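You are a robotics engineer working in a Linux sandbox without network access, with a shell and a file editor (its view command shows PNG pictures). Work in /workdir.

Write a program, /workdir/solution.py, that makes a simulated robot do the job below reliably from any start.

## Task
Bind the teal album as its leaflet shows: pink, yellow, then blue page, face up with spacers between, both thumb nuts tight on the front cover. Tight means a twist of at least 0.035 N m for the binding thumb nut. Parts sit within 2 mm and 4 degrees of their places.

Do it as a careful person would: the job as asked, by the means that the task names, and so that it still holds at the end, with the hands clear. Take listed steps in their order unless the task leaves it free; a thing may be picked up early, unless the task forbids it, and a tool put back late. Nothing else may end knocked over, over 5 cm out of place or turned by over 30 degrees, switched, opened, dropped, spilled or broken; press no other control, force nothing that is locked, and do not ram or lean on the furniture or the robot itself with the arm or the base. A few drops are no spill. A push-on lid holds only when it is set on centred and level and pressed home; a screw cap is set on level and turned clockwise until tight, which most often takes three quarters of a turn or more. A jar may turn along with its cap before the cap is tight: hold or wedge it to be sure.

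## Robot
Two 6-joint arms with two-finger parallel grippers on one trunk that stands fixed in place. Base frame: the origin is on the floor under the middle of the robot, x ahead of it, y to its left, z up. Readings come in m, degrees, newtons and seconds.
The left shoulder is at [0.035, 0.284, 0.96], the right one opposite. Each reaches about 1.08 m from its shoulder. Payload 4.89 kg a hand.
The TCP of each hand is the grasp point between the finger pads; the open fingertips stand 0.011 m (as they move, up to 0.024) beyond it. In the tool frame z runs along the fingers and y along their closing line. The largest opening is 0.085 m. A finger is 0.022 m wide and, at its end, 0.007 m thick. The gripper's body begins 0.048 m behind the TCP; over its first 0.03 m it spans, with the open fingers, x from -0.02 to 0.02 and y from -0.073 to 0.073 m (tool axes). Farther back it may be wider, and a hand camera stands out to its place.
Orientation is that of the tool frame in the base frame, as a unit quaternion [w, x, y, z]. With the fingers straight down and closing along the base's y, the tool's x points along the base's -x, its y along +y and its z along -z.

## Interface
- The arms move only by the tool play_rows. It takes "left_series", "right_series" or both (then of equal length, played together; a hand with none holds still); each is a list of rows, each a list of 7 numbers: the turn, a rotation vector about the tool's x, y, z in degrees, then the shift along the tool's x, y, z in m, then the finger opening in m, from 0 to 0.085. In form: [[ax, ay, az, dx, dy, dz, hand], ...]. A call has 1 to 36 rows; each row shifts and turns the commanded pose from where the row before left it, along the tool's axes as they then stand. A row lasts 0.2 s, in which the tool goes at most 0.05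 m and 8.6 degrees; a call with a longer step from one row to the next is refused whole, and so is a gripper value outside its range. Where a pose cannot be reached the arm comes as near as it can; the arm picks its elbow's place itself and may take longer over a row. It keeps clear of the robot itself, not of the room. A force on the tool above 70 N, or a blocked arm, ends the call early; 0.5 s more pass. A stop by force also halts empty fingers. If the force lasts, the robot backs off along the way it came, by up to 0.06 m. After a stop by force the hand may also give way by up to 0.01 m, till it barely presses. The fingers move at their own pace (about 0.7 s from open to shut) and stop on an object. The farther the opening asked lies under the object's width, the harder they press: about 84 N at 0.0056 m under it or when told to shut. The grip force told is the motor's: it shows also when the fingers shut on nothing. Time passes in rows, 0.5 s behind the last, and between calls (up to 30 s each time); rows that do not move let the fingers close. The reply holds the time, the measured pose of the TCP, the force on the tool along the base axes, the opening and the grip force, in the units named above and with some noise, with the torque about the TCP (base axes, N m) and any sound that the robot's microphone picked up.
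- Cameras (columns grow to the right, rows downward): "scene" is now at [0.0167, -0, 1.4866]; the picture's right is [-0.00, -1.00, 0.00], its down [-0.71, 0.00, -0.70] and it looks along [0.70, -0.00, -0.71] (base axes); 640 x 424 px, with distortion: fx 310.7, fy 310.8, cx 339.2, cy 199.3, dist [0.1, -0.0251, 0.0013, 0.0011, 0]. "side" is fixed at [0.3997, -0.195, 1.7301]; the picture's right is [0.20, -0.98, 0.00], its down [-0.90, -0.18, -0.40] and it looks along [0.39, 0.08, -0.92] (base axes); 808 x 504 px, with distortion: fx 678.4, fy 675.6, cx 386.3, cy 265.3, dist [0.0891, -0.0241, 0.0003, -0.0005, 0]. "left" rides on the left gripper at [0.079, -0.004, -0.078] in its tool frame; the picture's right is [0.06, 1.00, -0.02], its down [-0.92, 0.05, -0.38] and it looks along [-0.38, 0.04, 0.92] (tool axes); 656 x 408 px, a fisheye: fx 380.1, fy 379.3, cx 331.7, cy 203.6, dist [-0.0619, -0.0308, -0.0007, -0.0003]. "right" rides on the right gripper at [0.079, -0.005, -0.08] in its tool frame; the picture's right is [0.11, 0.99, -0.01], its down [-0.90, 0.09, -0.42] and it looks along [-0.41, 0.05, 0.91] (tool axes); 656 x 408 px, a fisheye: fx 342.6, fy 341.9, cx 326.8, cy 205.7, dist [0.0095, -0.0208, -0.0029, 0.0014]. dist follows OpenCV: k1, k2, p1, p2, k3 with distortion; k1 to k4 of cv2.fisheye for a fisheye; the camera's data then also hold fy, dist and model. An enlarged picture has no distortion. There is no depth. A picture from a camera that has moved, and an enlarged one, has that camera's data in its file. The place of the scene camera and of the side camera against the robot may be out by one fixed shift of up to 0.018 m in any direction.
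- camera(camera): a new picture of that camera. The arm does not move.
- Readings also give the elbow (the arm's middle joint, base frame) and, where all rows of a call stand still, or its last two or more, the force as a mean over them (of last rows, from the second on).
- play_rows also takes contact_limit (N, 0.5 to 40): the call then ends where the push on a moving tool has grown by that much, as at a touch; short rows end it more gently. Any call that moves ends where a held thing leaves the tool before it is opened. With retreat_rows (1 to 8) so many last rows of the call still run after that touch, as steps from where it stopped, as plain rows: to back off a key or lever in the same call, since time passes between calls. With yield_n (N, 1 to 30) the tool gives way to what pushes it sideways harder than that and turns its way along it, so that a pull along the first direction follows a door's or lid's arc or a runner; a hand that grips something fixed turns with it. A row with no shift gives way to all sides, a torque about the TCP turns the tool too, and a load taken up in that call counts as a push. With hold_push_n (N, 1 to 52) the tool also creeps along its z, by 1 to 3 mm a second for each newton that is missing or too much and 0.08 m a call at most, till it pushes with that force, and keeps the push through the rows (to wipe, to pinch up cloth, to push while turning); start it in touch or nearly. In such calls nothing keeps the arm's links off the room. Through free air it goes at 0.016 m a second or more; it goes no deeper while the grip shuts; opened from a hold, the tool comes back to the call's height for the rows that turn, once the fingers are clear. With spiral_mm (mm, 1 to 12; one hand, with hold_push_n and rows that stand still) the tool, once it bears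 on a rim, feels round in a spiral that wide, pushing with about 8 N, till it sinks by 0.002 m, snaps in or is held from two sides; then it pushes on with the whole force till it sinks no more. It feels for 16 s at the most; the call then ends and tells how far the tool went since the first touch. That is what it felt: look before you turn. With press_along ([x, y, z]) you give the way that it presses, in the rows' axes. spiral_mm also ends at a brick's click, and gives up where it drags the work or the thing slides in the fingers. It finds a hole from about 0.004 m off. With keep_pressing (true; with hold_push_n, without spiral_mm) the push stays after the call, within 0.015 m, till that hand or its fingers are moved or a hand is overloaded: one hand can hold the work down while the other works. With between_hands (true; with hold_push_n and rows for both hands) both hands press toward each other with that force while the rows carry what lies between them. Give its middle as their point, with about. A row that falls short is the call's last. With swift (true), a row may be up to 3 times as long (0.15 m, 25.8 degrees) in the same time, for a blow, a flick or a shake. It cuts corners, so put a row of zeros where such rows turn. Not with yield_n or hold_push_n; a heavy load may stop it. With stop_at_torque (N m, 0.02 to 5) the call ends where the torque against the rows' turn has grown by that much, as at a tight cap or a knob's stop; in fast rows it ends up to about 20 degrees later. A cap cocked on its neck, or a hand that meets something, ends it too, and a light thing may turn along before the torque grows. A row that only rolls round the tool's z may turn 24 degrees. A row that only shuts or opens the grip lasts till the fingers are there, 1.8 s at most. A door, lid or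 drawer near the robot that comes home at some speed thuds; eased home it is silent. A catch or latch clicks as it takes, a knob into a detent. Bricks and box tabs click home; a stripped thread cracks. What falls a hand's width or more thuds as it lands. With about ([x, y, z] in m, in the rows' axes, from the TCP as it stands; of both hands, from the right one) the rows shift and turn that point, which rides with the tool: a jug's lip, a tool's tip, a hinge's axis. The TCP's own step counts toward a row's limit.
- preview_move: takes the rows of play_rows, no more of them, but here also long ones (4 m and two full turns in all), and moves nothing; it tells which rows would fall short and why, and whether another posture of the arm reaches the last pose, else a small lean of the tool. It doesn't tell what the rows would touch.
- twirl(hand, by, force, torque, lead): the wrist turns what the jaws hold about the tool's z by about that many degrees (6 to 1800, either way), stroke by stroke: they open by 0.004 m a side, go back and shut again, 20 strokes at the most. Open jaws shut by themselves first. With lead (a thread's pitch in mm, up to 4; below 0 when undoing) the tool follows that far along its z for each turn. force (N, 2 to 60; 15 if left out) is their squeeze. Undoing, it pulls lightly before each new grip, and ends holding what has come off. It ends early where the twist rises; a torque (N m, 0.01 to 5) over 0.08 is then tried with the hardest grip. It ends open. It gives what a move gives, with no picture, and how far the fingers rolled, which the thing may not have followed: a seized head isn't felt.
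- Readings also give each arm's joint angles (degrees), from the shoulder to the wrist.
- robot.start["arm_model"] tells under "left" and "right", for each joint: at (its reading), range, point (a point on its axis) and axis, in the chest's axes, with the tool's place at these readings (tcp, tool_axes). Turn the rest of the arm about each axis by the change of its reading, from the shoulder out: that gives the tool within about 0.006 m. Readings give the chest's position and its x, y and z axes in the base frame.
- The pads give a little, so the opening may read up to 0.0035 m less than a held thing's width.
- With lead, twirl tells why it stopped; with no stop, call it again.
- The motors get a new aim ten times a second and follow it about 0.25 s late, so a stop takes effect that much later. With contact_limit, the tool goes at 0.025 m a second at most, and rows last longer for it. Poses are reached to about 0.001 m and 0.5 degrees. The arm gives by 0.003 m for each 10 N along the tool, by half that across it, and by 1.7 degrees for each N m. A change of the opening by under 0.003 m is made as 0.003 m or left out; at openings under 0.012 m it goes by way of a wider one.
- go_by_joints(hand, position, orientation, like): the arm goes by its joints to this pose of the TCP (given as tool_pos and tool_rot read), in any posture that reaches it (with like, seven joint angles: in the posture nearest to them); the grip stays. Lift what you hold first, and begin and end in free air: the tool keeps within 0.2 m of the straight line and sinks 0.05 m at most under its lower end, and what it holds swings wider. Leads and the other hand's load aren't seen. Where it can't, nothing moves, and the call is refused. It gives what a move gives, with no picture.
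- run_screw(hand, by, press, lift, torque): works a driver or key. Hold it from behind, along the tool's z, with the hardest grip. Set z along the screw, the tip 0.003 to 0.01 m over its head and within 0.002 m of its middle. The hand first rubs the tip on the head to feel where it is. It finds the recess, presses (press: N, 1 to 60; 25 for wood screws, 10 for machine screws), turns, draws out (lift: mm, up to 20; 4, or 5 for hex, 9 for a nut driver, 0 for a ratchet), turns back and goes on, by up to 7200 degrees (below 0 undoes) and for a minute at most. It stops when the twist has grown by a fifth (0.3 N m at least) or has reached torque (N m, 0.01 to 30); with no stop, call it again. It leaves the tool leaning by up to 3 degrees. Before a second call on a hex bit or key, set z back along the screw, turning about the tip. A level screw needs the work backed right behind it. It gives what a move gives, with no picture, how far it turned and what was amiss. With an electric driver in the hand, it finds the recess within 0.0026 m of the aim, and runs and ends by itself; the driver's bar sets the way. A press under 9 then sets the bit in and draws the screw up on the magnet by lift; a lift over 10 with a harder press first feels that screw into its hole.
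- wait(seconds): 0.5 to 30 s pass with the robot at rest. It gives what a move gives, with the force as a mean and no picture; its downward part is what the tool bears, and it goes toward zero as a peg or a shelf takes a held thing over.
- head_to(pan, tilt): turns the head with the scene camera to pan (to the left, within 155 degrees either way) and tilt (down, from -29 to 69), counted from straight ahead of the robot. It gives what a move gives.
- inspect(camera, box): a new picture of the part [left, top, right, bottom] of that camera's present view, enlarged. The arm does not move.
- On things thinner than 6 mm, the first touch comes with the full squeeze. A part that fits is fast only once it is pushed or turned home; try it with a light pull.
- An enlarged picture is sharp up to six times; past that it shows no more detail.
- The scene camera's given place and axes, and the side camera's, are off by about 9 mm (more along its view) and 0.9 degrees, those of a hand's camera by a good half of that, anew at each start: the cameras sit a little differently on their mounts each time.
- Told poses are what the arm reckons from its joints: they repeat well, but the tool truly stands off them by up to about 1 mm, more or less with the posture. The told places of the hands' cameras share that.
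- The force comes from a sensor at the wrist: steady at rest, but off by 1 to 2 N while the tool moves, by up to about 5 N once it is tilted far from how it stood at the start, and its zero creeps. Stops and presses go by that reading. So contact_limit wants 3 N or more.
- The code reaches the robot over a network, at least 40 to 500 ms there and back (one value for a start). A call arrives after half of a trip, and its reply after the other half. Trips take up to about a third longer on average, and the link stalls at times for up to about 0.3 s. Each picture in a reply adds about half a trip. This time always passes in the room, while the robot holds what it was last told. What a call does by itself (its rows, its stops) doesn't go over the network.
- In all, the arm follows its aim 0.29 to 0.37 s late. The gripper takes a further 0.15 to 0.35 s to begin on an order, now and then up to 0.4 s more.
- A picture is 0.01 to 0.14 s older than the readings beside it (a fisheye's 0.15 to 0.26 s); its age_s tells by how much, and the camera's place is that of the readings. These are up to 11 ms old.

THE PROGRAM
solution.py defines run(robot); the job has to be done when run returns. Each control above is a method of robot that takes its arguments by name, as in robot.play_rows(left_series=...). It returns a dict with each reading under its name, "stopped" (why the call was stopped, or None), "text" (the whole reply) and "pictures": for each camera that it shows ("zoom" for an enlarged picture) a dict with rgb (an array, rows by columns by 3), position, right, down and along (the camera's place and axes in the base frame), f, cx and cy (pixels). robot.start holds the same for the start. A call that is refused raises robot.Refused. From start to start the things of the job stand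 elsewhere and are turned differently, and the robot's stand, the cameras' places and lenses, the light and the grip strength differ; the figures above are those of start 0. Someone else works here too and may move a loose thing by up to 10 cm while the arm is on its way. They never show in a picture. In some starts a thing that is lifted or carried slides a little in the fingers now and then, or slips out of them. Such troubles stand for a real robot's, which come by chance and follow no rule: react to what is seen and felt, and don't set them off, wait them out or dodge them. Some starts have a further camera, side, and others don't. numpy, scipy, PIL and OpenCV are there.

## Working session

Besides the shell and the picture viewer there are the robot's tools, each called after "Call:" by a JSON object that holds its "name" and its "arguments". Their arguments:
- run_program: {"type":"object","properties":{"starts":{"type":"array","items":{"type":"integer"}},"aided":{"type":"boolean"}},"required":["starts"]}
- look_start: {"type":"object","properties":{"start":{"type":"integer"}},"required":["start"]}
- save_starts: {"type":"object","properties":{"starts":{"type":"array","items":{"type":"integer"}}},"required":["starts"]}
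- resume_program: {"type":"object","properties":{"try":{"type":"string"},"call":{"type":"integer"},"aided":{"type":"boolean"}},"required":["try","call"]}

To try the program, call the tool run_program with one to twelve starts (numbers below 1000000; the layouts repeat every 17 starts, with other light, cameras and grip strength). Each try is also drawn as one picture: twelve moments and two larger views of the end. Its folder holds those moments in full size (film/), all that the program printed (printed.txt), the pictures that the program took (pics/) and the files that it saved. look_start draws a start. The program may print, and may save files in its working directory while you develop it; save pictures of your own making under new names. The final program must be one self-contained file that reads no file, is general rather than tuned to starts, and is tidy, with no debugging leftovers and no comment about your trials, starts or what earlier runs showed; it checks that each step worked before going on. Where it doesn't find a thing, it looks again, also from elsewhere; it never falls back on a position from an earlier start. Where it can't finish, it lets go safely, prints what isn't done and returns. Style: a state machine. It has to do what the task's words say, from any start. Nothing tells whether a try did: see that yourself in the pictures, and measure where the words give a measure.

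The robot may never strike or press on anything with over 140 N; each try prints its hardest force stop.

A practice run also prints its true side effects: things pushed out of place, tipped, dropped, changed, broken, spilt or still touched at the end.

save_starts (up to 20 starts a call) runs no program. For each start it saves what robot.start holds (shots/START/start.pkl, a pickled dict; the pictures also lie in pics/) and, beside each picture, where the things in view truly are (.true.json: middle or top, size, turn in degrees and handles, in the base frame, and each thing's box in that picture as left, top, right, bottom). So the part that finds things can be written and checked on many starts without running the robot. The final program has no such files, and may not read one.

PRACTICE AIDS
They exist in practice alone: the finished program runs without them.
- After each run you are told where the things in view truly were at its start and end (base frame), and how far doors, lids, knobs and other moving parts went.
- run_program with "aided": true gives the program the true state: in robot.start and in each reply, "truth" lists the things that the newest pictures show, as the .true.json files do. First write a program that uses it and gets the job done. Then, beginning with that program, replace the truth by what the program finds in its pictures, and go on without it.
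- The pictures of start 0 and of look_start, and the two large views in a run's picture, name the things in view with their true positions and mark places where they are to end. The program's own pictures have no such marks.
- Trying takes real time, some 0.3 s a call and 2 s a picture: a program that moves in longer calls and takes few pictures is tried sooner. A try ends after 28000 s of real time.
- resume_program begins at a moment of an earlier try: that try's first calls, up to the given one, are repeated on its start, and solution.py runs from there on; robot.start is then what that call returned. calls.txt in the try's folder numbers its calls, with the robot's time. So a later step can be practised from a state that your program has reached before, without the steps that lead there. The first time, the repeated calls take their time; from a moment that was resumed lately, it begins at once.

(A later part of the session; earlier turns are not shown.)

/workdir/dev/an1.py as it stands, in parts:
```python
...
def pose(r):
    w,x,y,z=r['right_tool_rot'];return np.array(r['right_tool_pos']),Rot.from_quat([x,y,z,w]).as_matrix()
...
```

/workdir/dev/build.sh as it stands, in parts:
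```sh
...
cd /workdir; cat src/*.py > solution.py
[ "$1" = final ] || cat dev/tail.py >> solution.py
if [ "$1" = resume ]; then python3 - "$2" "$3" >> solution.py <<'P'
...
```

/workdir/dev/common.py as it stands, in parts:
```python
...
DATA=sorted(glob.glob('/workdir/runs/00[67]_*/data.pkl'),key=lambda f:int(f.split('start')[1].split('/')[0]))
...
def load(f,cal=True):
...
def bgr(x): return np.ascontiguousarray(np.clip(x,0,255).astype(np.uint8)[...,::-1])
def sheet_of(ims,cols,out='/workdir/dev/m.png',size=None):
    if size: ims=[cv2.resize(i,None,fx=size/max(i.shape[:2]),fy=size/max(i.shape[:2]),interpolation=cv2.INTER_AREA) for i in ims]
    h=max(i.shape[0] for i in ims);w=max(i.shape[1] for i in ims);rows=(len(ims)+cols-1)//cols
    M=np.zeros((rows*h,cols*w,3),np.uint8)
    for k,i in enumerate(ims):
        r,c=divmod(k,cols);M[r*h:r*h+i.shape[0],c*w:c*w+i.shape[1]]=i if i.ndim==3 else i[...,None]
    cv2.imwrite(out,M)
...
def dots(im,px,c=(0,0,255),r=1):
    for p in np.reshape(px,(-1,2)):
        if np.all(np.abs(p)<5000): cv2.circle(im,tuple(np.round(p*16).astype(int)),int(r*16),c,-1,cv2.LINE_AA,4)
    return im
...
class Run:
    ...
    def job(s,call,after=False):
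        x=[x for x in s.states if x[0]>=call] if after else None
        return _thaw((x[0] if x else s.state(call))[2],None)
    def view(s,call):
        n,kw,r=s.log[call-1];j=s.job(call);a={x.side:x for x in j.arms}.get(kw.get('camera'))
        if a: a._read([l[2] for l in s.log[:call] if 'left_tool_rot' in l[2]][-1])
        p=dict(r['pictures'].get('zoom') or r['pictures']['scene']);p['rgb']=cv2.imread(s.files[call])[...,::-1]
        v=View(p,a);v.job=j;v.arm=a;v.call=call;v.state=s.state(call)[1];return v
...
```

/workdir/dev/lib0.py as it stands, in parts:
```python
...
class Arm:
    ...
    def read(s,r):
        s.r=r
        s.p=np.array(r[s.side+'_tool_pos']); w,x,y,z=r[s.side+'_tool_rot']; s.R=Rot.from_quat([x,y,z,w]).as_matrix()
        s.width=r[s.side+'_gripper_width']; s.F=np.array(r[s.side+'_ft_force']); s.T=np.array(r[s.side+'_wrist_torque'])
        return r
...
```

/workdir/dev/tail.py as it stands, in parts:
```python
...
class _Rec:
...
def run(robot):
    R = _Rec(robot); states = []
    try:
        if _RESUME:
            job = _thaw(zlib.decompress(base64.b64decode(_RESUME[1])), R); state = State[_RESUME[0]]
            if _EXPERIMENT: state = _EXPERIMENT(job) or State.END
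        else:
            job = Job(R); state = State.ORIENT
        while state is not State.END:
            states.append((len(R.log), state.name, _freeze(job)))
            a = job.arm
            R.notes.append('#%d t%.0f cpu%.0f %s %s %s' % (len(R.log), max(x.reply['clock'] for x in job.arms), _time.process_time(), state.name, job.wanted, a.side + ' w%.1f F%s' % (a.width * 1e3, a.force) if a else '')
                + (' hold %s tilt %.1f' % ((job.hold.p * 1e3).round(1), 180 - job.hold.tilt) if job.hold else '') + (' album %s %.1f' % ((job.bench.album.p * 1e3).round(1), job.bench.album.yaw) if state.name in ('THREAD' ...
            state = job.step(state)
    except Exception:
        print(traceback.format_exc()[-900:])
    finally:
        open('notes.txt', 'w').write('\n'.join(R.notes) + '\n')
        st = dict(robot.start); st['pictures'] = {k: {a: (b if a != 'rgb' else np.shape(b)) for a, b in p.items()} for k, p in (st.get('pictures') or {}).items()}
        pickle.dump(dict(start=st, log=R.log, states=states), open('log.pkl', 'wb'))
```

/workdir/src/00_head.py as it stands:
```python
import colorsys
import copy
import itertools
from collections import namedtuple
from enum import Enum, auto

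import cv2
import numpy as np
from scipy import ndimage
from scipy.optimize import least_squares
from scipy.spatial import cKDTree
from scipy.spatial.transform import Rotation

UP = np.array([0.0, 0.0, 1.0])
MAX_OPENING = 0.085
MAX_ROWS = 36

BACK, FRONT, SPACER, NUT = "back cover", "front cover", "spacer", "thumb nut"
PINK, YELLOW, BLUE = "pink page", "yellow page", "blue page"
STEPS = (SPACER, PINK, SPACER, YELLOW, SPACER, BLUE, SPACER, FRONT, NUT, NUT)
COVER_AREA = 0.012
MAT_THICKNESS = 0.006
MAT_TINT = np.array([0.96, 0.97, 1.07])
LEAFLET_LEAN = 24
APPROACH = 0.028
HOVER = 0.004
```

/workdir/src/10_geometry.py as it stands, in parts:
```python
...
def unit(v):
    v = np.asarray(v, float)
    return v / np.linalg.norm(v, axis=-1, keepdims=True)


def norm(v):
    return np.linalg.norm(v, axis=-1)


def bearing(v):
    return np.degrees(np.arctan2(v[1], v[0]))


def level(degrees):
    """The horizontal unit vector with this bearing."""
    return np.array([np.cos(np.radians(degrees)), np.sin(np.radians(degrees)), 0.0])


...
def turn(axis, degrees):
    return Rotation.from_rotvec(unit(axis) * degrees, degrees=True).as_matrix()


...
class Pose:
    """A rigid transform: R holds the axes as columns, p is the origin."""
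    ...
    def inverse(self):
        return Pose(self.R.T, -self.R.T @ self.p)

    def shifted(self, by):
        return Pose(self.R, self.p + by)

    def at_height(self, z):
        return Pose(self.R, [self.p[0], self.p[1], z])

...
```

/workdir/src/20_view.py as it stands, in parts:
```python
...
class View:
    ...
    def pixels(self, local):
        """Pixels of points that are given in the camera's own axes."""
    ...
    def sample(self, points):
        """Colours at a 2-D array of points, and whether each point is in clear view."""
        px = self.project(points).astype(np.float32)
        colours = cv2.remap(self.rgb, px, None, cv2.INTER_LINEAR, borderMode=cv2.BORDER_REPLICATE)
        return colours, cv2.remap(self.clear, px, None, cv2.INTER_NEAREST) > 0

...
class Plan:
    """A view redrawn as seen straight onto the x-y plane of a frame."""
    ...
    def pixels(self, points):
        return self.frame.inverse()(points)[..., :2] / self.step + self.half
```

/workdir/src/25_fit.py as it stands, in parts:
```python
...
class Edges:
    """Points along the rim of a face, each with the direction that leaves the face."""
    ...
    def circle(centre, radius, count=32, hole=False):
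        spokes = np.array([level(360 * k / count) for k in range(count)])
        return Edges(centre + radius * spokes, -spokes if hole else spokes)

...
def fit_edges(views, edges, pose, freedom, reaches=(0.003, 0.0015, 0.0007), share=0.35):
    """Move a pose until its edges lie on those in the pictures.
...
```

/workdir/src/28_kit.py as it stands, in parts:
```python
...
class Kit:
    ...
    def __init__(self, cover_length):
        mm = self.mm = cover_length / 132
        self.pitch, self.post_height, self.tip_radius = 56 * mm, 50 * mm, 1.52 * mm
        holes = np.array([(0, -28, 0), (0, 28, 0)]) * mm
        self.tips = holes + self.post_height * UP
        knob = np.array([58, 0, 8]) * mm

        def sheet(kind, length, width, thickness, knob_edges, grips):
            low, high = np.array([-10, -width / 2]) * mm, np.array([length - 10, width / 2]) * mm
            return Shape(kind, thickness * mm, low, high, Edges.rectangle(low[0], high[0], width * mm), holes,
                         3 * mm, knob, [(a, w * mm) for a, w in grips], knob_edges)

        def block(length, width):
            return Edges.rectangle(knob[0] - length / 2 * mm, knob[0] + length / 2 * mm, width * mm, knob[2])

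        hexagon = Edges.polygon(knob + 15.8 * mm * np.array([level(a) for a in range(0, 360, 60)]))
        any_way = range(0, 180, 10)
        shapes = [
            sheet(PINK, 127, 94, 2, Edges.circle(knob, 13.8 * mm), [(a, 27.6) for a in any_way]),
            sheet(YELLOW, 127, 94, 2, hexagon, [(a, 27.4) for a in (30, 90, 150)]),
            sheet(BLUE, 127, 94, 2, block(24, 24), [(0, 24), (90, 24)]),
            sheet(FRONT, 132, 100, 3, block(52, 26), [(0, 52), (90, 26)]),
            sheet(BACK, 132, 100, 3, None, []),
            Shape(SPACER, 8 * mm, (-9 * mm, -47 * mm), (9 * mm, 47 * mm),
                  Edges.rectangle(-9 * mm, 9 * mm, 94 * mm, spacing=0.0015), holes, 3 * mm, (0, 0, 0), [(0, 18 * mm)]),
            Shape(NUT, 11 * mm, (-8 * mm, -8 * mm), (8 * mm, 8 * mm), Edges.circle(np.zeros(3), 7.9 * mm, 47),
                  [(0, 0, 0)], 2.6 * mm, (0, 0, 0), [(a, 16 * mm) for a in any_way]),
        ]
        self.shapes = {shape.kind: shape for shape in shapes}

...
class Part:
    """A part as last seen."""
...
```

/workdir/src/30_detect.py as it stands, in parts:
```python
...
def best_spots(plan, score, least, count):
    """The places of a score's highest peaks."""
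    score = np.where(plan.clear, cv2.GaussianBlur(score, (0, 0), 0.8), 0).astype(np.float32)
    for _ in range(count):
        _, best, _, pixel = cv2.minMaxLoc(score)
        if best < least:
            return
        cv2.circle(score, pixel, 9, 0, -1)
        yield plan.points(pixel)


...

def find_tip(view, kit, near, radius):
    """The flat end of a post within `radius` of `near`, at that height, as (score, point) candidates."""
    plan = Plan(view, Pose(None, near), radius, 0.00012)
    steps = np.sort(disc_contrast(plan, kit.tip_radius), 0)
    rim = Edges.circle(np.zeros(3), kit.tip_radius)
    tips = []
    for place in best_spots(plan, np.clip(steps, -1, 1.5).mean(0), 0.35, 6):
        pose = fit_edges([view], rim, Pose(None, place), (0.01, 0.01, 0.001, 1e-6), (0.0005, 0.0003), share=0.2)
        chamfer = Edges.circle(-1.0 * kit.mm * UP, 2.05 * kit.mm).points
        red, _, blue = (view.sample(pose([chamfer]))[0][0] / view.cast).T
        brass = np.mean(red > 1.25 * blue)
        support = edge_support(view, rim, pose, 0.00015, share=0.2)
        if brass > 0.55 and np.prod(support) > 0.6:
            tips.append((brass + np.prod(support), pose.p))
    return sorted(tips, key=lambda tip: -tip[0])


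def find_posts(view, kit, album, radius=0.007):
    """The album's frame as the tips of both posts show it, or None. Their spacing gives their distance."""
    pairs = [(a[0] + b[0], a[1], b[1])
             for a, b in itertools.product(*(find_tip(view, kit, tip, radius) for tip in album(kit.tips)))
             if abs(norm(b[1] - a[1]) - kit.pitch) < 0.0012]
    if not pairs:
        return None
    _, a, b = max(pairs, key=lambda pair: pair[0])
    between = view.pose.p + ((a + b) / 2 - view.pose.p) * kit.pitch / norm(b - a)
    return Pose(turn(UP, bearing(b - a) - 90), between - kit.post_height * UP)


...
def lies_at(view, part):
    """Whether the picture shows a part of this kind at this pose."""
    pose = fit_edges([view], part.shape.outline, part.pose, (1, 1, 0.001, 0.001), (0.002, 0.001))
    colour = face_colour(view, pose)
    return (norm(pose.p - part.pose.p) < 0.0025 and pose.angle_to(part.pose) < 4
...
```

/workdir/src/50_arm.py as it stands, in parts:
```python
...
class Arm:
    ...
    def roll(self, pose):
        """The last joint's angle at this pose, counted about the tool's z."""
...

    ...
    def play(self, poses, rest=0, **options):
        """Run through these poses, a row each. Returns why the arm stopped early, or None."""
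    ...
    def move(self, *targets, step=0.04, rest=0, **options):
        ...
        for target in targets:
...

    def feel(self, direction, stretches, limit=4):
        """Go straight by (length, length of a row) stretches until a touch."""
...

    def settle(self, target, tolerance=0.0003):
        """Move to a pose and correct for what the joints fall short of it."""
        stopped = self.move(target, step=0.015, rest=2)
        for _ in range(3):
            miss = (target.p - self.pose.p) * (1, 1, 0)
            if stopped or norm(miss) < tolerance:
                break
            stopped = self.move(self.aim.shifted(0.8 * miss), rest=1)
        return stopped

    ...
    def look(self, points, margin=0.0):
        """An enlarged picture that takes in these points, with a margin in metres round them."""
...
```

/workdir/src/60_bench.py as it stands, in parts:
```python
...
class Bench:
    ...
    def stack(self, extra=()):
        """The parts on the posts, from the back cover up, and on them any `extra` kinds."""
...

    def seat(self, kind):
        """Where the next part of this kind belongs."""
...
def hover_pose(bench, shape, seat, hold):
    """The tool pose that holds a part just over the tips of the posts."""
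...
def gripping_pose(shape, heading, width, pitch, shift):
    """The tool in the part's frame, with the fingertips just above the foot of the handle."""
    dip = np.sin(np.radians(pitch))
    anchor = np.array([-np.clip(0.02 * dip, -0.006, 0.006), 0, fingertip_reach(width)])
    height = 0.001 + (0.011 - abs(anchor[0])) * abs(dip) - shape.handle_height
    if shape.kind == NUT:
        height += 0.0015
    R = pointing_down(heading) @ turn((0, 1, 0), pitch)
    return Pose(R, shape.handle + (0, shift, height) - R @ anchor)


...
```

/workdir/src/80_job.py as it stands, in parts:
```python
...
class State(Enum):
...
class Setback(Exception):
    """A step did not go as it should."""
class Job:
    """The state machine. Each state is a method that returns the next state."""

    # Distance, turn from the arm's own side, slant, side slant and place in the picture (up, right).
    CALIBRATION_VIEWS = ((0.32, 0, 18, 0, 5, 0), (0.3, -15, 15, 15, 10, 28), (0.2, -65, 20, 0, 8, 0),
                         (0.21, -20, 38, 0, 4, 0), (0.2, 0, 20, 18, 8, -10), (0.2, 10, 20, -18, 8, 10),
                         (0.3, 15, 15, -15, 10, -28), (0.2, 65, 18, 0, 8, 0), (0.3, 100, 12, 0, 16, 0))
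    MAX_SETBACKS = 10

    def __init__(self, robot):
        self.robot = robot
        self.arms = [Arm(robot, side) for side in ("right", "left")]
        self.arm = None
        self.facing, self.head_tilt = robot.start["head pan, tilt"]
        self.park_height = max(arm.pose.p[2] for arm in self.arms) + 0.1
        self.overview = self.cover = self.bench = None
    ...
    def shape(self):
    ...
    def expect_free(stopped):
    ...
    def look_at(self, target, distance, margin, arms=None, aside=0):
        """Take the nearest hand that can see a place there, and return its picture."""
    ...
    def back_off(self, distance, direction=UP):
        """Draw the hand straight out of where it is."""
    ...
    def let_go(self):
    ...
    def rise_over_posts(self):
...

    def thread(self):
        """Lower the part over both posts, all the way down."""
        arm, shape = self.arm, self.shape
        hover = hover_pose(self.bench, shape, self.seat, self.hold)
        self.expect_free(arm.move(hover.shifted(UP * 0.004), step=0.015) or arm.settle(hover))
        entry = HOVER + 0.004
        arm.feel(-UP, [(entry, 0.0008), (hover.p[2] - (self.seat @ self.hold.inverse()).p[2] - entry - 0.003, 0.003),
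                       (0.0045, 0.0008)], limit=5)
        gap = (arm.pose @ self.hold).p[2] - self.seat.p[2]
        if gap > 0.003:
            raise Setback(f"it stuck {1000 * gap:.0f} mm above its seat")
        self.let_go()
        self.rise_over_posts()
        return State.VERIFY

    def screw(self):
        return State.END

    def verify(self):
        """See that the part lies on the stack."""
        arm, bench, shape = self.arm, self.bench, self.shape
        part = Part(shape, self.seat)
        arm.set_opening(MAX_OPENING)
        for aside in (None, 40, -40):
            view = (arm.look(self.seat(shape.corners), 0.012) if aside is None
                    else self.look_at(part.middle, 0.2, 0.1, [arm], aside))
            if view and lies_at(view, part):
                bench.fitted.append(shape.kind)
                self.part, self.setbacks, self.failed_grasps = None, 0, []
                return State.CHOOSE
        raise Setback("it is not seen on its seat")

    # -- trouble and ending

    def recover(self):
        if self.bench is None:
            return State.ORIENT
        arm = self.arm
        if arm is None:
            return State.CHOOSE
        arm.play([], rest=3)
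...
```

View /workdir/dev/m.png

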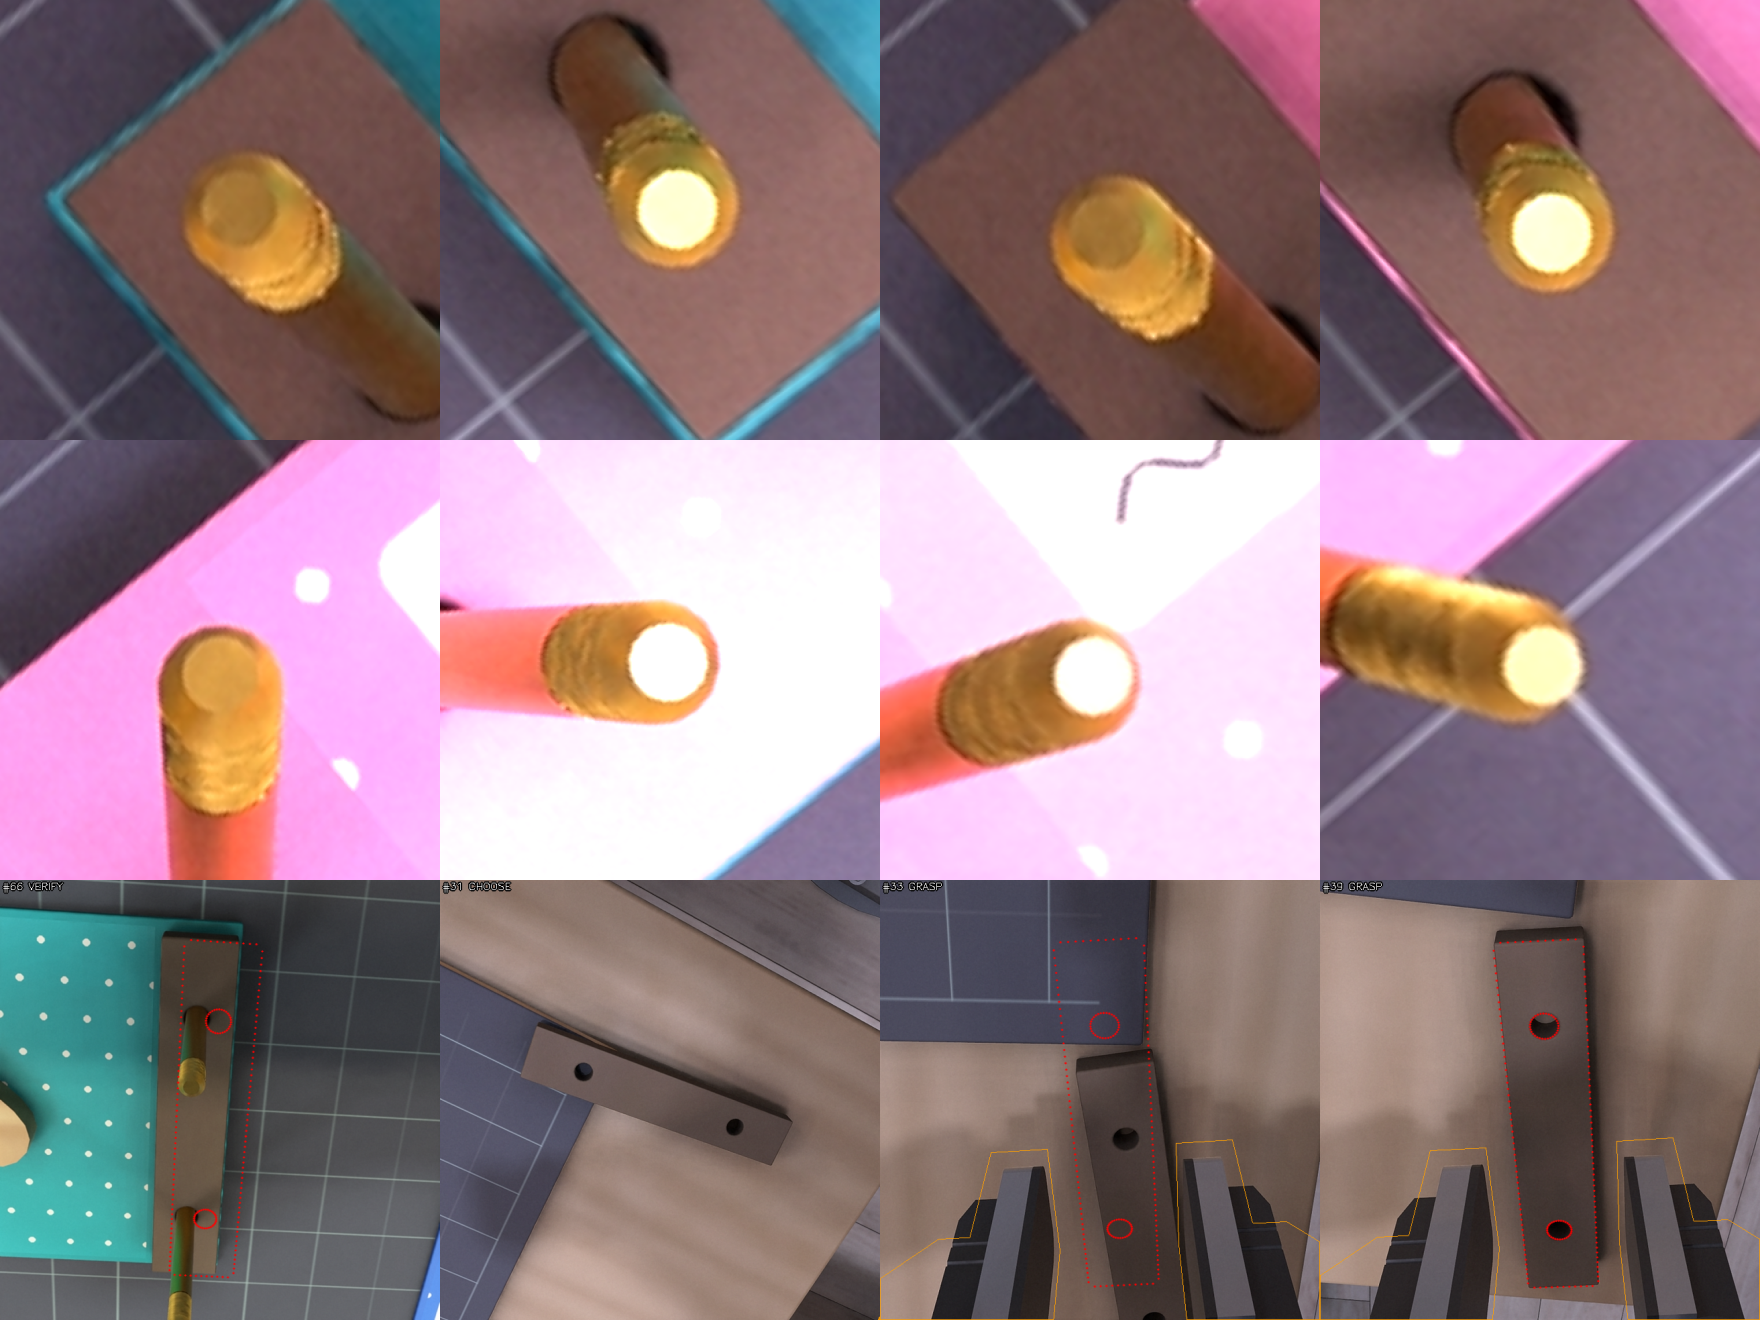

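```bash
cd /workdir && python3 - <<'E'
p='src/30_detect.py';s=open(p).read()
a=s.index('def find_tip');b=s.index('def find_posts')
s=s[:a]+'''def tip_outline(view, kit, tip):
    """The outline that a post's end shows from this camera, drawn round the tip on the tip's level."""
    rings = np.vstack([Edges.circle(tip - depth * kit.mm * UP, radius * kit.mm).points
                       for depth, radius in ((0, 1.52), (2.4, 2.45), (8.5, 2.45))])
    flat = view.pose.p + (rings - view.pose.p) * (tip - view.pose.p)[2] / (rings - view.pose.p)[:, 2:] - tip
    hull = flat[ConvexHull(flat[:, :2]).vertices]
    loop = np.vstack([hull, hull[:1]])
    length = np.append(0, np.cumsum(norm(np.diff(loop, axis=0))))
    points = np.column_stack([np.interp(np.arange(0, length[-1], 0.0004), length, c) for c in loop.T])
    normals = unit(np.cross(np.roll(points, -1, 0) - np.roll(points, 1, 0), UP))
    free = normals @ level(bearing(view.pose.p - tip)) < 0.3
    return Edges(points[free], normals[free])


def edge_match(plan, edges):
    """For each pixel, how strongly (0 to 1) the colour changes across these edges when drawn round it."""
    colours = cv2.GaussianBlur(np.sqrt(plan.rgb + 8), (0, 0), 1.2)
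    dx, dy = (cv2.Sobel(colours, cv2.CV_32F, *order) / 8 for order in ((1, 0), (0, 1)))
    total = 0
    for (x, y, _), (nx, ny, _) in zip(edges.points / plan.step, edges.normals):
        across, along = norm(dx * nx + dy * ny), norm(dx * ny - dy * nx)
        strength = np.maximum(across - along, 0) / (across + 0.12) * plan.clear
        total = total + cv2.warpAffine(strength, np.array([[1, 0, -x], [0, 1, -y]]), strength.shape[::-1])
    return total / len(edges.points)


def find_tip(view, kit, near, radius):
    """The end of a brass post within `radius` of `near`, at that height, as (score, point) candidates."""
    plan = Plan(view, Pose(None, near), radius + 0.007, 0.00012)
    outline = tip_outline(view, kit, near)
    score = edge_match(plan, outline) + 0.5 * edge_match(plan, Edges.circle(np.zeros(3), kit.tip_radius))
    tips = []
    for place in best_spots(plan, score, 0.5, 4):
        red, green, blue = (view.sample([place + 0.75 * outline.points])[0][0] / view.cast).T
        column, row = np.round(plan.pixels(place)).astype(int)
        if np.mean((red > 1.3 * blue) & (green > 1.15 * blue) & (red > 0.85 * green)) > 0.5:
            tips.append((score[row, column], place))
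    return tips


'''+s[b:]
s=s.replace('''        cv2.circle(score, pixel, 9, 0, -1)
        yield plan.points(pixel)''','''        near = cv2.getRectSubPix(score, (3, 3), pixel)
        (left, right), (above, below) = near[1, ::2], near[::2, 1]
        nudge = np.array([right - left, below - above]) / (4 * best - 2 * np.array([left + right, above + below]) + 1e-6)
        cv2.circle(score, pixel, 9, 0, -1)
        yield plan.points(pixel + nudge)''')
open(p,'w').write(s)
p='src/00_head.py';s=open(p).read()
s=s.replace("import cKDTree","import ConvexHull, cKDTree")
open(p,'w').write(s)
E
cd dev; cat > t.py <<'E'
from common import *
ims=[]
for n,cs in (('008_start19',(62,83,89,183,123,133,72)),('008_start0',(56,66,68,70,82)),('008_start12',(45,63))):
  r=Run(n)
  for c in cs:
    v=r.view(c);b=v.job.bench;t0=time.time()
    T=[find_tip(v,b.kit,t,0.009) for t in b.album(b.kit.tips)];a=find_posts(v,b.kit,b.album,0.009)
    print(n,c,[[round(float(s),2) for s,_ in t] for t in T],a and ((a.p*1e3).round(1),round(a.yaw,1)),round(time.time()-t0,2))
    for t in T:
        if t and c in(83,123,133,66):
            p=Plan(v,Pose(None,t[0][1]),0.008,0.00005);im=bgr(p.rgb);dots(im,p.pixels(t[0][1]+(tip_outline(v,b.kit,t[0][1])+Edges.circle(np.zeros(3),b.kit.tip_radius)).points));ims.append(im)
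sheet_of(ims,4,size=320)
for f in DATA[:7:2]:
    d=load(f);kit=d['kit'];al=d['F'].at_height(d['cal']['right']['z'])@Pose(None,-kit[BACK].middle)
    print(d['n'],' '.join('/'.join(','.join('%.2f'%s for s,_ in find_tip(v,kit,t,0.007)[:2]) for t in al(kit.tips)) for v in d['views']('cal','right')))
E
python3 t.py | cut -c1-200
```

```text
008_start19 62 [[1.23, 0.72, 0.67], [1.14, 0.72, 0.68]] (array([634.9, 162.4, 755.2]), np.float64(-39.7)) 1.13
008_start19 83 [[0.86], [1.07, 0.6]] (array([635.6, 162.1, 755.8]), np.float64(-39.6)) 0.82
008_start19 89 [[0.87], [1.08]] (array([635.5, 162.1, 755.9]), np.float64(-39.6)) 0.78
008_start19 183 [[0.81, 0.54], [1.11]] (array([635.3, 163.5, 756.3]), np.float64(-39.8)) 0.75
008_start19 123 [[1.11, 0.69, 0.66, 0.58], [1.27, 0.67, 0.57, 0.56]] (array([635.4, 162.6, 755.9]), np.float64(-39.2)) 0.81
008_start19 133 [[1.19, 0.72, 0.71, 0.66], [1.08, 0.76, 0.75, 0.73]] (array([635.3, 162.8, 755.4]), np.float64(-39.4)) 0.95
008_start19 72 [[0.86, 0.61, 0.62], [0.71, 0.69, 0.63, 0.63]] (array([633.5, 160.4, 754.1]), np.float64(-39.7)) 0.93
008_start0 56 [[1.24, 0.69], [1.17, 0.66, 0.66, 0.65]] (array([757.1,   7.9, 750. ]), np.float64(-48.4)) 0.94
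008_start0 66 [[0.83, 0.57, 0.56], [0.69, 0.67, 0.63, 0.62]] None 0.94
008_start0 68 [[1.08, 0.5], [1.07, 0.66, 0.64, 0.6]] (array([760.6,   4.1, 750.4]), np.float64(-48.4)) 0.79
008_start0 70 [[1.11, 0.68, 0.6, 0.55], [1.23, 0.58]] (array([760.8,   4.1, 750.3]), np.float64(-48.4)) 0.81
008_start0 82 [[1.22, 0.65, 0.58, 0.57], [1.08, 0.69, 0.69, 0.67]] (array([760.9,   4.5, 750.7]), np.float64(-48.3)) 0.88
008_start12 45 [[1.21, 0.7, 0.66, 0.62], [1.16, 0.77, 0.71, 0.68]] (array([ 619.8, -419.4,  745.6]), np.float64(-85.2)) 0.9
008_start12 63 [[1.22, 0.69, 0.66, 0.62], [1.13, 0.73, 0.7, 0.69]] (array([ 619.7, -419.6,  745.4]), np.float64(-85.1)) 0.91
3 1.24,0.67/1.08,0.71 1.29,0.63/1.28,0.61 1.08,0.81/1.09,0.73 1.24,0.61/1.11,0.66 1.11,0.66/1.08,0.69 1.02,0.60/1.11,0.63 1.07,0.69/1.13,0.66
7 1.24,0.65/1.11,0.69 1.29,0.67/1.31,0.59 1.13,0.81/1.16,0.81 1.24,0.64/1.18,0.73 1.15,0.66/1.07,0.70 1.09,0.63/1.09,0.66 1.01,0.68/1.12,0.67
11 1.13,0.69/1.12,0.64 1.26,0.54/1.24,0.70 1.10,0.77/0.99,0.77 1.18,0.64/1.13,0.66 1.05,0.73/1.04,0.66 1.08,0.59/1.11,0.63 1.04,0.70/1.04,0.69 1.04,0.66/1.13,0.68
13 1.26,0.67/1.13,0.70 1.32,0.53/1.30,0.71 1.19,0.83/1.09,0.82 1.26,0.68/1.15,0.68 1.14,0.68/1.15,0.70 1.16,0.60/1.18,0.68 1.10,0.74/1.15,0.71 1.03,0.72/1.15,0.69
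```

View /workdir/dev/m.png

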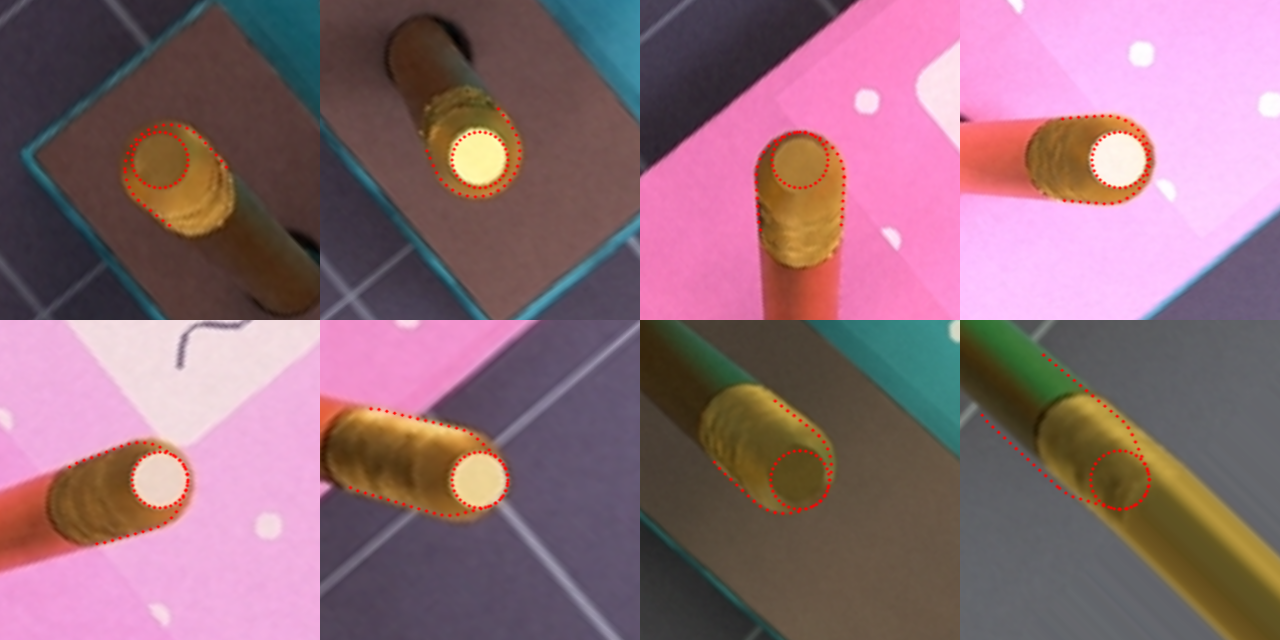

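```bash
cd /workdir/dev; cat > t.py <<'E'
from common import *
import inspect as I
src=open('/workdir/src/30_detect.py').read();src=src[src.index('def tip_outline'):src.index('def edge_match')]
S=[]
for n,cs in (('008_start19',(62,83,183,123,133)),('008_start0',(56,70,82)),('008_start12',(45,))):
  r=Run(n)
  for c in cs:
    v=r.view(c);b=v.job.bench
    for t in b.album(b.kit.tips):
        s,p=find_tip(v,b.kit,t,0.009)[0]
        if s>1:
            pl=Plan(v,Pose(None,p),0.003,0.00012);p=next(best_spots(pl,edge_match(pl,Edges.circle(np.zeros(3),b.kit.tip_radius)),0,1));S.append((v,b.kit,p))
for rad in (2.45,2.55,2.65):
    o=[]
    for dep in (1.2,1.5,1.8,2.1,2.4):
        exec(src.replace('(2.4, 2.45), (8.5, 2.45)',f'({dep},{rad}),(8.5,{rad})'))
        t=[]
        for v,k,p in S:
            pl=Plan(v,Pose(None,p),0.009,0.00012);t.append(edge_match(pl,tip_outline(v,k,p))[tuple(pl.half)])
        o.append(np.mean(t))
    print(rad,np.array(o))
E
python3 t.py
```

```text
2.45 [0.7852 0.7826 0.7643 0.7448 0.7258]
2.55 [0.782  0.795  0.7834 0.7648 0.7428]
2.65 [0.7521 0.776  0.775  0.7612 0.7434]
```

```bash
cd /workdir && python3 - <<'E'
p='src/30_detect.py';s=open(p).read()
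s=s.replace("(2.4, 2.45), (8.5, 2.45)","(1.5, 2.52), (8.5, 2.52)").replace("best_spots(plan, score, 0.5, 4)","best_spots(plan, score, 0.68, 3)")
open(p,'w').write(s)
p='src/28_kit.py';s=open(p).read()
s=s.replace("self.pitch, self.post_height, self.tip_radius = 56 * mm, 50 * mm, 1.52 * mm","self.pitch, self.post_height, self.thread_length, self.tip_radius = np.array([56, 50, 9, 1.52]) * mm")
open(p,'w').write(s)
p='src/60_bench.py';s=open(p).read()
s=s.replace('''    height = 0.001 + (0.011 - abs(anchor[0])) * abs(dip) - shape.handle_height
    if shape.kind == NUT:
        height += 0.0015
''','''    clearance = {SPACER: 0.0013, NUT: 0.0025}.get(shape.kind, 0.0008)
    height = clearance + (0.011 - abs(anchor[0])) * abs(dip) - shape.handle_height
''')
open(p,'w').write(s)
p='src/50_arm.py';s=open(p).read()
s=s.replace('''    def settle(self''','''    def rub(self, pivot, radius, depth):
        """Sink by `depth` while stroking to and fro through the middle, each time in a new direction."""
        start, poses = self.aim, []
        for k in range(1, 33):
            sway = np.sin(np.pi * k / 2)
            R = turn(UP, 0.6 * sway * (k // 4 % 3 - 1))
            poses.append(Pose(R @ start.R, pivot + R @ (start.p - pivot)).shifted(
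                radius * sway * level(68 * (k // 4)) - UP * depth * k / 32))
        return self.play(poses, rest=3)

    def settle(self''')
open(p,'w').write(s)
p='src/80_job.py';s=open(p).read()
a=s.index('    def thread(self)');b=s.index('    def screw(self)')
s=s[:a]+'''    def thread(self):
        """Lower the part over both tips, work it past the shoulders below the threads, and seat it."""
        arm, bench, shape = self.arm, self.bench, self.shape
        hover = hover_pose(bench, shape, self.seat, self.hold)
        self.expect_free(arm.move(hover.shifted(UP * 0.004), hover, step=0.015, rest=1))
        if arm.feel(-UP, [(HOVER + 0.005, 0.0008)]):
            raise Setback("it did not go over the tips")
        on_shoulders = self.seat.at_height(bench.tip_height - bench.kit.thread_length + shape.thickness)
        for radius in (0.0012, 0.0018, 0.0012):
            self.expect_free(arm.move(on_shoulders.shifted(UP * 0.0007) @ self.hold.inverse(), step=0.002)
                             or arm.rub(on_shoulders.p, radius, 0.0035))
            view = arm.look(on_shoulders(1.7 * shape.holes), 0.012)
            pose = fit_edges([view], shape.outline, view.tool @ self.hold, (3, 1, 0.001, 0.003))
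            print('rub',shape.kind,arm.force,round((pose.p-on_shoulders.p)[2]*1e3,1),round(((view.tool@self.hold).p-on_shoulders.p)[2]*1e3,1),round(pose.tilt,1))
            self.hold = view.tool.inverse() @ pose
            if pose(shape.holes)[:, 2].max() < on_shoulders.p[2] - 0.0013:
                break
        else:
            raise Setback("it is caught on the posts")
        arm.feel(-UP, [(pose.p[2] - self.seat.p[2] - 0.003, 0.003), (0.0045, 0.0008)], limit=5)
        gap = (arm.pose @ self.hold).p[2] - self.seat.p[2]
        if gap > 0.003:
            raise Setback(f"it stuck {1000 * gap:.0f} mm above its seat")
        self.back_off(arm.pose.p[2] - arm.aim.p[2] + 0.0012)
        self.let_go()
        self.rise_over_posts()
        return State.VERIFY

'''+s[b:]
s=s.replace('''        for radius in (0.0012, 0.0018, 0.0012):
''','''        pose = arm.pose @ self.hold
        for radius in (0.0012, 0.0018, 0.0012):
            if shape.kind==FRONT and 0: break
''')
a=s.index('    def verify(self)');b=s.index('    # -- trouble')
s=s[:a]+'''    def verify(self):
        """See that the part lies on the stack."""
        bench, shape = self.bench, self.shape
        for aside in (0, 45, -45):
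            view = self.look_at(bench.seat(shape.kind)((0.04, 0, 0)), 0.22, 0.09, [self.arm], aside)
            bench.album = (view and find_posts(view, bench.kit, bench.album, 0.012)) or bench.album
            if view and lies_at(view, Part(shape, bench.seat(shape.kind))):
                bench.fitted.append(shape.kind)
                self.part, self.setbacks, self.failed_grasps = None, 0, []
                return State.CHOOSE
        raise Setback("it is not seen on its seat")

'''+s[b:]
s=s.replace("MAX_SETBACKS = 10","MAX_SETBACKS = 4")
open(p,'w').write(s)
p='dev/tail.py';s=open(p).read()
s=s.replace("    R = _Rec(robot); states = []\n","    R = _Rec(robot); states = []\n    import builtins\n    def _print(*a):\n        R.notes.append('   > ' + ' '.join(map(str, a)))\n        if str(a[0])[:1].isupper(): builtins.print(*a)\n    globals()['print'] = _print\n")
open(p,'w').write(s)
E
dev/build.sh
```

```text
 1697  9571 81207 solution.py
```

Call:
{"name": "run_program", "arguments": {"starts": [0,19,13,14]}}

```text
start 0: the program ran to its end; ended at 883 s after 366 calls; force stops 0; side effects: al nut0 is still touched; picture: runs/009_start0/film.png
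truly, at the start (base frame, m): spacer strip middle [0.599, 0.218, 0.752], turned 171.0 degrees; pink album page middle [0.94, -0.141, 0.753], turned -45.0 degrees; spacer strip middle [0.665, 0.323, 0.746], turned -55.0 degrees; yellow album page middle [0.61, 0.048, 0.753], turned -48.0 degrees; spacer strip middle [0.931, -0.329, 0.752], turned 27.0 degrees; blue album page middle [0.7, 0.129, 0.753], turned -51.0 degrees; spacer strip middle [0.999, -0.247, 0.752], turned 155.0 degrees; album front cover middle [0.854, -0.238, 0.753], turned 141.0 degrees; binding thumb nut middle [0.69, -0.087, 0.753], turned 24.0 degrees; binding thumb nut middle [0.729, -0.147, 0.753], turned -25.0 degrees; album leaflet middle [0.936, 0.179, 0.875], turned -41.0 degrees; album back cover middle [0.794, -0.032, 0.773], turned -48.0 degrees; album parts board middle [0.775, -0.047, 0.745], turned -48.0 degrees
truly, at the end (base frame, m): spacer strip middle [0.752, 0.011, 0.755], turned 132.0 degrees; pink album page middle [0.787, -0.028, 0.763], turned -48.0 degrees; spacer strip middle [0.753, 0.011, 0.784], turned -48.0 degrees; yellow album page middle [0.788, -0.028, 0.773], turned -48.0 degrees; spacer strip middle [0.753, 0.011, 0.764], turned 132.0 degrees; blue album page middle [0.787, -0.028, 0.783], turned -48.0 degrees; spacer strip middle [0.752, 0.01, 0.774], turned 132.0 degrees; album front cover middle [0.789, -0.03, 0.793], turned -48.0 degrees; binding thumb nut middle [0.794, 0.041, 0.82], turned 35.0 degrees; binding thumb nut middle [0.729, -0.147, 0.753], turned -25.0 degrees; album back cover middle [0.789, -0.03, 0.773], turned -48.0 degrees; album parts board middle [0.775, -0.047, 0.745], turned -48.0 degrees; album leaflet middle [0.936, 0.179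, 0.875], turned -41.0 degrees; yellow t-shirt middle [0.484, 0.806, 0.744], its own corners (two of the hem, then the upper outer ends) [[0.431, 0.557, 0.744], [0.231, 0.782, 0.745], [0.407, 1.045, 0.745], [0.713, 0.701, 0.745]], the middle of its top edge [0.619, 0.926, 0.744], 100% lying open
GRASP, spacer: it is no longer between the fingers
THREAD, spacer: it did not go over the tips
THREAD, spacer: it did not go over the tips
THREAD, yellow page: the arm stopped (fell short)
GRASP, spacer: it is no longer between the fingers
CHOOSE, spacer: it is not where it was seen
THREAD, spacer: it is caught on the posts
THREAD, spacer: it is caught on the posts
THREAD, spacer: the arm stopped (fell short)
THREAD, front cover: it is caught on the posts
THREAD, front cover: it is caught on the posts
THREAD, front cover: the arm stopped (fell short)

start 19: the program ran to its end; ended at 616 s after 265 calls; force stops 0; side effects: al spacer3 is still touched; picture: runs/009_start19/film.png
truly, at the start (base frame, m): spacer strip middle [0.381, 0.309, 0.753], turned -128.0 degrees; pink album page middle [0.832, 0.047, 0.756], turned -37.0 degrees; spacer strip middle [0.436, 0.42, 0.75], turned -87.0 degrees; yellow album page middle [0.485, 0.179, 0.756], turned -40.0 degrees; spacer strip middle [0.824, -0.173, 0.755], turned -125.0 degrees; blue album page middle [0.562, 0.272, 0.756], turned -43.0 degrees; spacer strip middle [0.876, -0.158, 0.753], turned -125.0 degrees; album front cover middle [0.743, -0.04, 0.757], turned 139.0 degrees; binding thumb nut middle [0.561, 0.056, 0.757], turned -69.0 degrees; binding thumb nut middle [0.607, 0.005, 0.757], turned 86.0 degrees; album leaflet middle [0.853, 0.327, 0.879], turned -42.0 degrees; album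 parts board middle [0.659, 0.113, 0.749], turned -40.0 degrees; album back cover middle [0.675, 0.129, 0.776], turned -40.0 degrees; phrase stamp leaflet middle [1.077, 0.427, 0.879], turned -40.0 degrees
truly, at the end (base frame, m): spacer strip middle [0.638, 0.158, 0.758], turned -39.0 degrees; pink album page middle [0.677, 0.126, 0.766], turned -39.0 degrees; spacer strip middle [0.505, 0.465, 0.75], turned -86.0 degrees; yellow album page middle [0.677, 0.126, 0.776], turned -39.0 degrees; spacer strip middle [0.638, 0.157, 0.767], turned -39.0 degrees; blue album page middle [0.562, 0.272, 0.756], turned -43.0 degrees; spacer strip middle [0.638, 0.157, 0.804], turned -39.0 degrees; album front cover middle [0.743, -0.04, 0.757], turned 139.0 degrees; binding thumb nut middle [0.561, 0.056, 0.757], turned -69.0 degrees; binding thumb nut middle [0.607, 0.005, 0.757], turned 86.0 degrees; album back cover middle [0.678, 0.125, 0.776], turned -39.0 degrees; album parts board middle [0.659, 0.113, 0.749], turned -40.0 degrees; album leaflet middle [0.853, 0.327, 0.879], turned -42.0 degrees; yellow t-shirt middle [0.245, 0.913, 0.748], its own corners (two of the hem, then the upper outer ends) [[0.23, 0.659, 0.748], [-0.002, 0.852, 0.749], [0.133, 1.138, 0.749], [0.487, 0.843, 0.749]], the middle of its top edge [0.361, 1.051, 0.748], 100% lying open
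GRASP, spacer: it is no longer between the fingers
CHOOSE, spacer: it is not where it was seen
THREAD, yellow page: it is caught on the posts
THREAD, yellow page: it is caught on the posts
THREAD, yellow page: the arm stopped (fell short)
THREAD, spacer: it is caught on the posts
THREAD, spacer: it is caught on the posts
THREAD, spacer: it is caught on the posts
THREAD, spacer: the arm stopped (fell short)
THREAD, spacer: it did not go over the tips
Not done: spacer, blue page, spacer, front cover, thumb nut, thumb nut

start 13: the program ran to its end; ended at 905 s after 389 calls; force stops 0; side effects: al nut0 is still touched; picture: runs/009_start13/film.png
truly, at the start (base frame, m): spacer strip middle [0.448, 0.147, 0.746], turned 87.0 degrees; pink album page middle [0.837, -0.206, 0.749], turned -44.0 degrees; spacer strip middle [0.529, 0.218, 0.746], turned -5.0 degrees; yellow album page middle [0.502, -0.025, 0.749], turned -47.0 degrees; spacer strip middle [0.809, -0.434, 0.748], turned 17.0 degrees; blue album page middle [0.59, 0.058, 0.749], turned -50.0 degrees; spacer strip middle [0.963, -0.316, 0.746], turned 84.0 degrees; album front cover middle [0.744, -0.269, 0.75], turned 134.0 degrees; binding thumb nut middle [0.563, -0.152, 0.75], turned -81.0 degrees; binding thumb nut middle [0.622, -0.205, 0.75], turned -139.0 degrees; album parts board middle [0.67, -0.116, 0.741], turned -47.0 degrees; album back cover middle [0.688, -0.101, 0.77], turned -47.0 degrees; album leaflet middle [0.888, 0.063, 0.871], turned -46.0 degrees
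truly, at the end (base frame, m): spacer strip middle [0.643, -0.076, 0.751], turned 136.0 degrees; pink album page middle [0.68, -0.113, 0.76], turned -44.0 degrees; spacer strip middle [0.644, -0.077, 0.78], turned -44.0 degrees; yellow album page middle [0.68, -0.114, 0.769], turned -44.0 degrees; spacer strip middle [0.644, -0.077, 0.77], turned 136.0 degrees; blue album page middle [0.681, -0.113, 0.779], turned -44.0 degrees; spacer strip middle [0.643, -0.076, 0.761], turned 136.0 degrees; album front cover middle [0.682, -0.115, 0.789], turned -44.0 degrees; binding thumb nut middle [0.684, -0.048, 0.816], turned -65.0 degrees; binding thumb nut middle [0.622, -0.205, 0.75], turned -139.0 degrees; album back cover middle [0.682, -0.115, 0.77], turned -44.0 degrees; album parts board middle [0.67, -0.116, 0.741], turned -47.0 degrees; album leaflet middle [0.888, 0.063, 0.871], turned -46.0 degrees
THREAD, spacer: it did not go over the tips
THREAD, spacer: it did not go over the tips
THREAD, yellow page: it is caught on the posts
THREAD, yellow page: the arm stopped (fell short)
THREAD, spacer: it is caught on the posts
THREAD, spacer: it is caught on the posts
THREAD, spacer: the arm stopped (fell short)
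THREAD, blue page: it is caught on the posts
THREAD, blue page: it is caught on the posts
THREAD, blue page: it did not go over the tips
THREAD, blue page: it is caught on the posts
THREAD, spacer: the arm stopped (fell short)

start 14: the program ran to its end; ended at 326 s after 142 calls; force stops 0; side effects: al spacer1 is still touched; picture: runs/009_start14/film.png
truly, at the start (base frame, m): spacer strip middle [0.356, 0.049, 0.744], turned -163.0 degrees; pink album page middle [0.845, -0.225, 0.747], turned -46.0 degrees; spacer strip middle [0.503, 0.097, 0.746], turned 126.0 degrees; yellow album page middle [0.514, -0.041, 0.747], turned -49.0 degrees; spacer strip middle [0.835, -0.389, 0.746], turned -114.0 degrees; blue album page middle [0.612, 0.044, 0.747], turned -52.0 degrees; spacer strip middle [0.953, -0.296, 0.746], turned 29.0 degrees; album front cover middle [0.745, -0.289, 0.748], turned -46.0 degrees; binding thumb nut middle [0.593, -0.177, 0.748], turned -104.0 degrees; binding thumb nut middle [0.632, -0.21, 0.748], turned 171.0 degrees; album parts board middle [0.68, -0.133, 0.739], turned -49.0 degrees
truly, at the end (base frame, m): spacer strip middle [0.665, -0.074, 0.749], turned -49.0 degrees; pink album page middle [0.7, -0.114, 0.758], turned -49.0 degrees; spacer strip middle [0.665, -0.073, 0.798], turned 131.0 degrees; yellow album page middle [0.514, -0.041, 0.747], turned -49.0 degrees; spacer strip middle [0.835, -0.389, 0.746], turned -114.0 degrees; blue album page middle [0.612, 0.044, 0.747], turned -52.0 degrees; spacer strip middle [0.953, -0.296, 0.746], turned 29.0 degrees; album front cover middle [0.745, -0.289, 0.748], turned -46.0 degrees; binding thumb nut middle [0.593, -0.177, 0.748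], turned -104.0 degrees; binding thumb nut middle [0.632, -0.21, 0.748], turned 171.0 degrees; album back cover middle [0.701, -0.116, 0.768], turned -49.0 degrees; album parts board middle [0.68, -0.133, 0.739], turned -49.0 degrees; album leaflet middle [0.91, 0.033, 0.869], turned -54.0 degrees; yellow t-shirt middle [0.399, 0.723, 0.739], its own corners (two of the hem, then the upper outer ends) [[0.343, 0.474, 0.738], [0.146, 0.702, 0.739], [0.325, 0.963, 0.74], [0.627, 0.615, 0.74]], the middle of its top edge [0.535, 0.841, 0.738], 100% lying open
THREAD, spacer: it is caught on the posts
THREAD, spacer: the arm stopped (fell short)
THREAD, spacer: it did not go over the tips
THREAD, spacer: it did not go over the tips
THREAD, spacer: it did not go over the tips
Not done: spacer, yellow page, spacer, blue page, spacer, front cover, thumb nut, thumb nut
```

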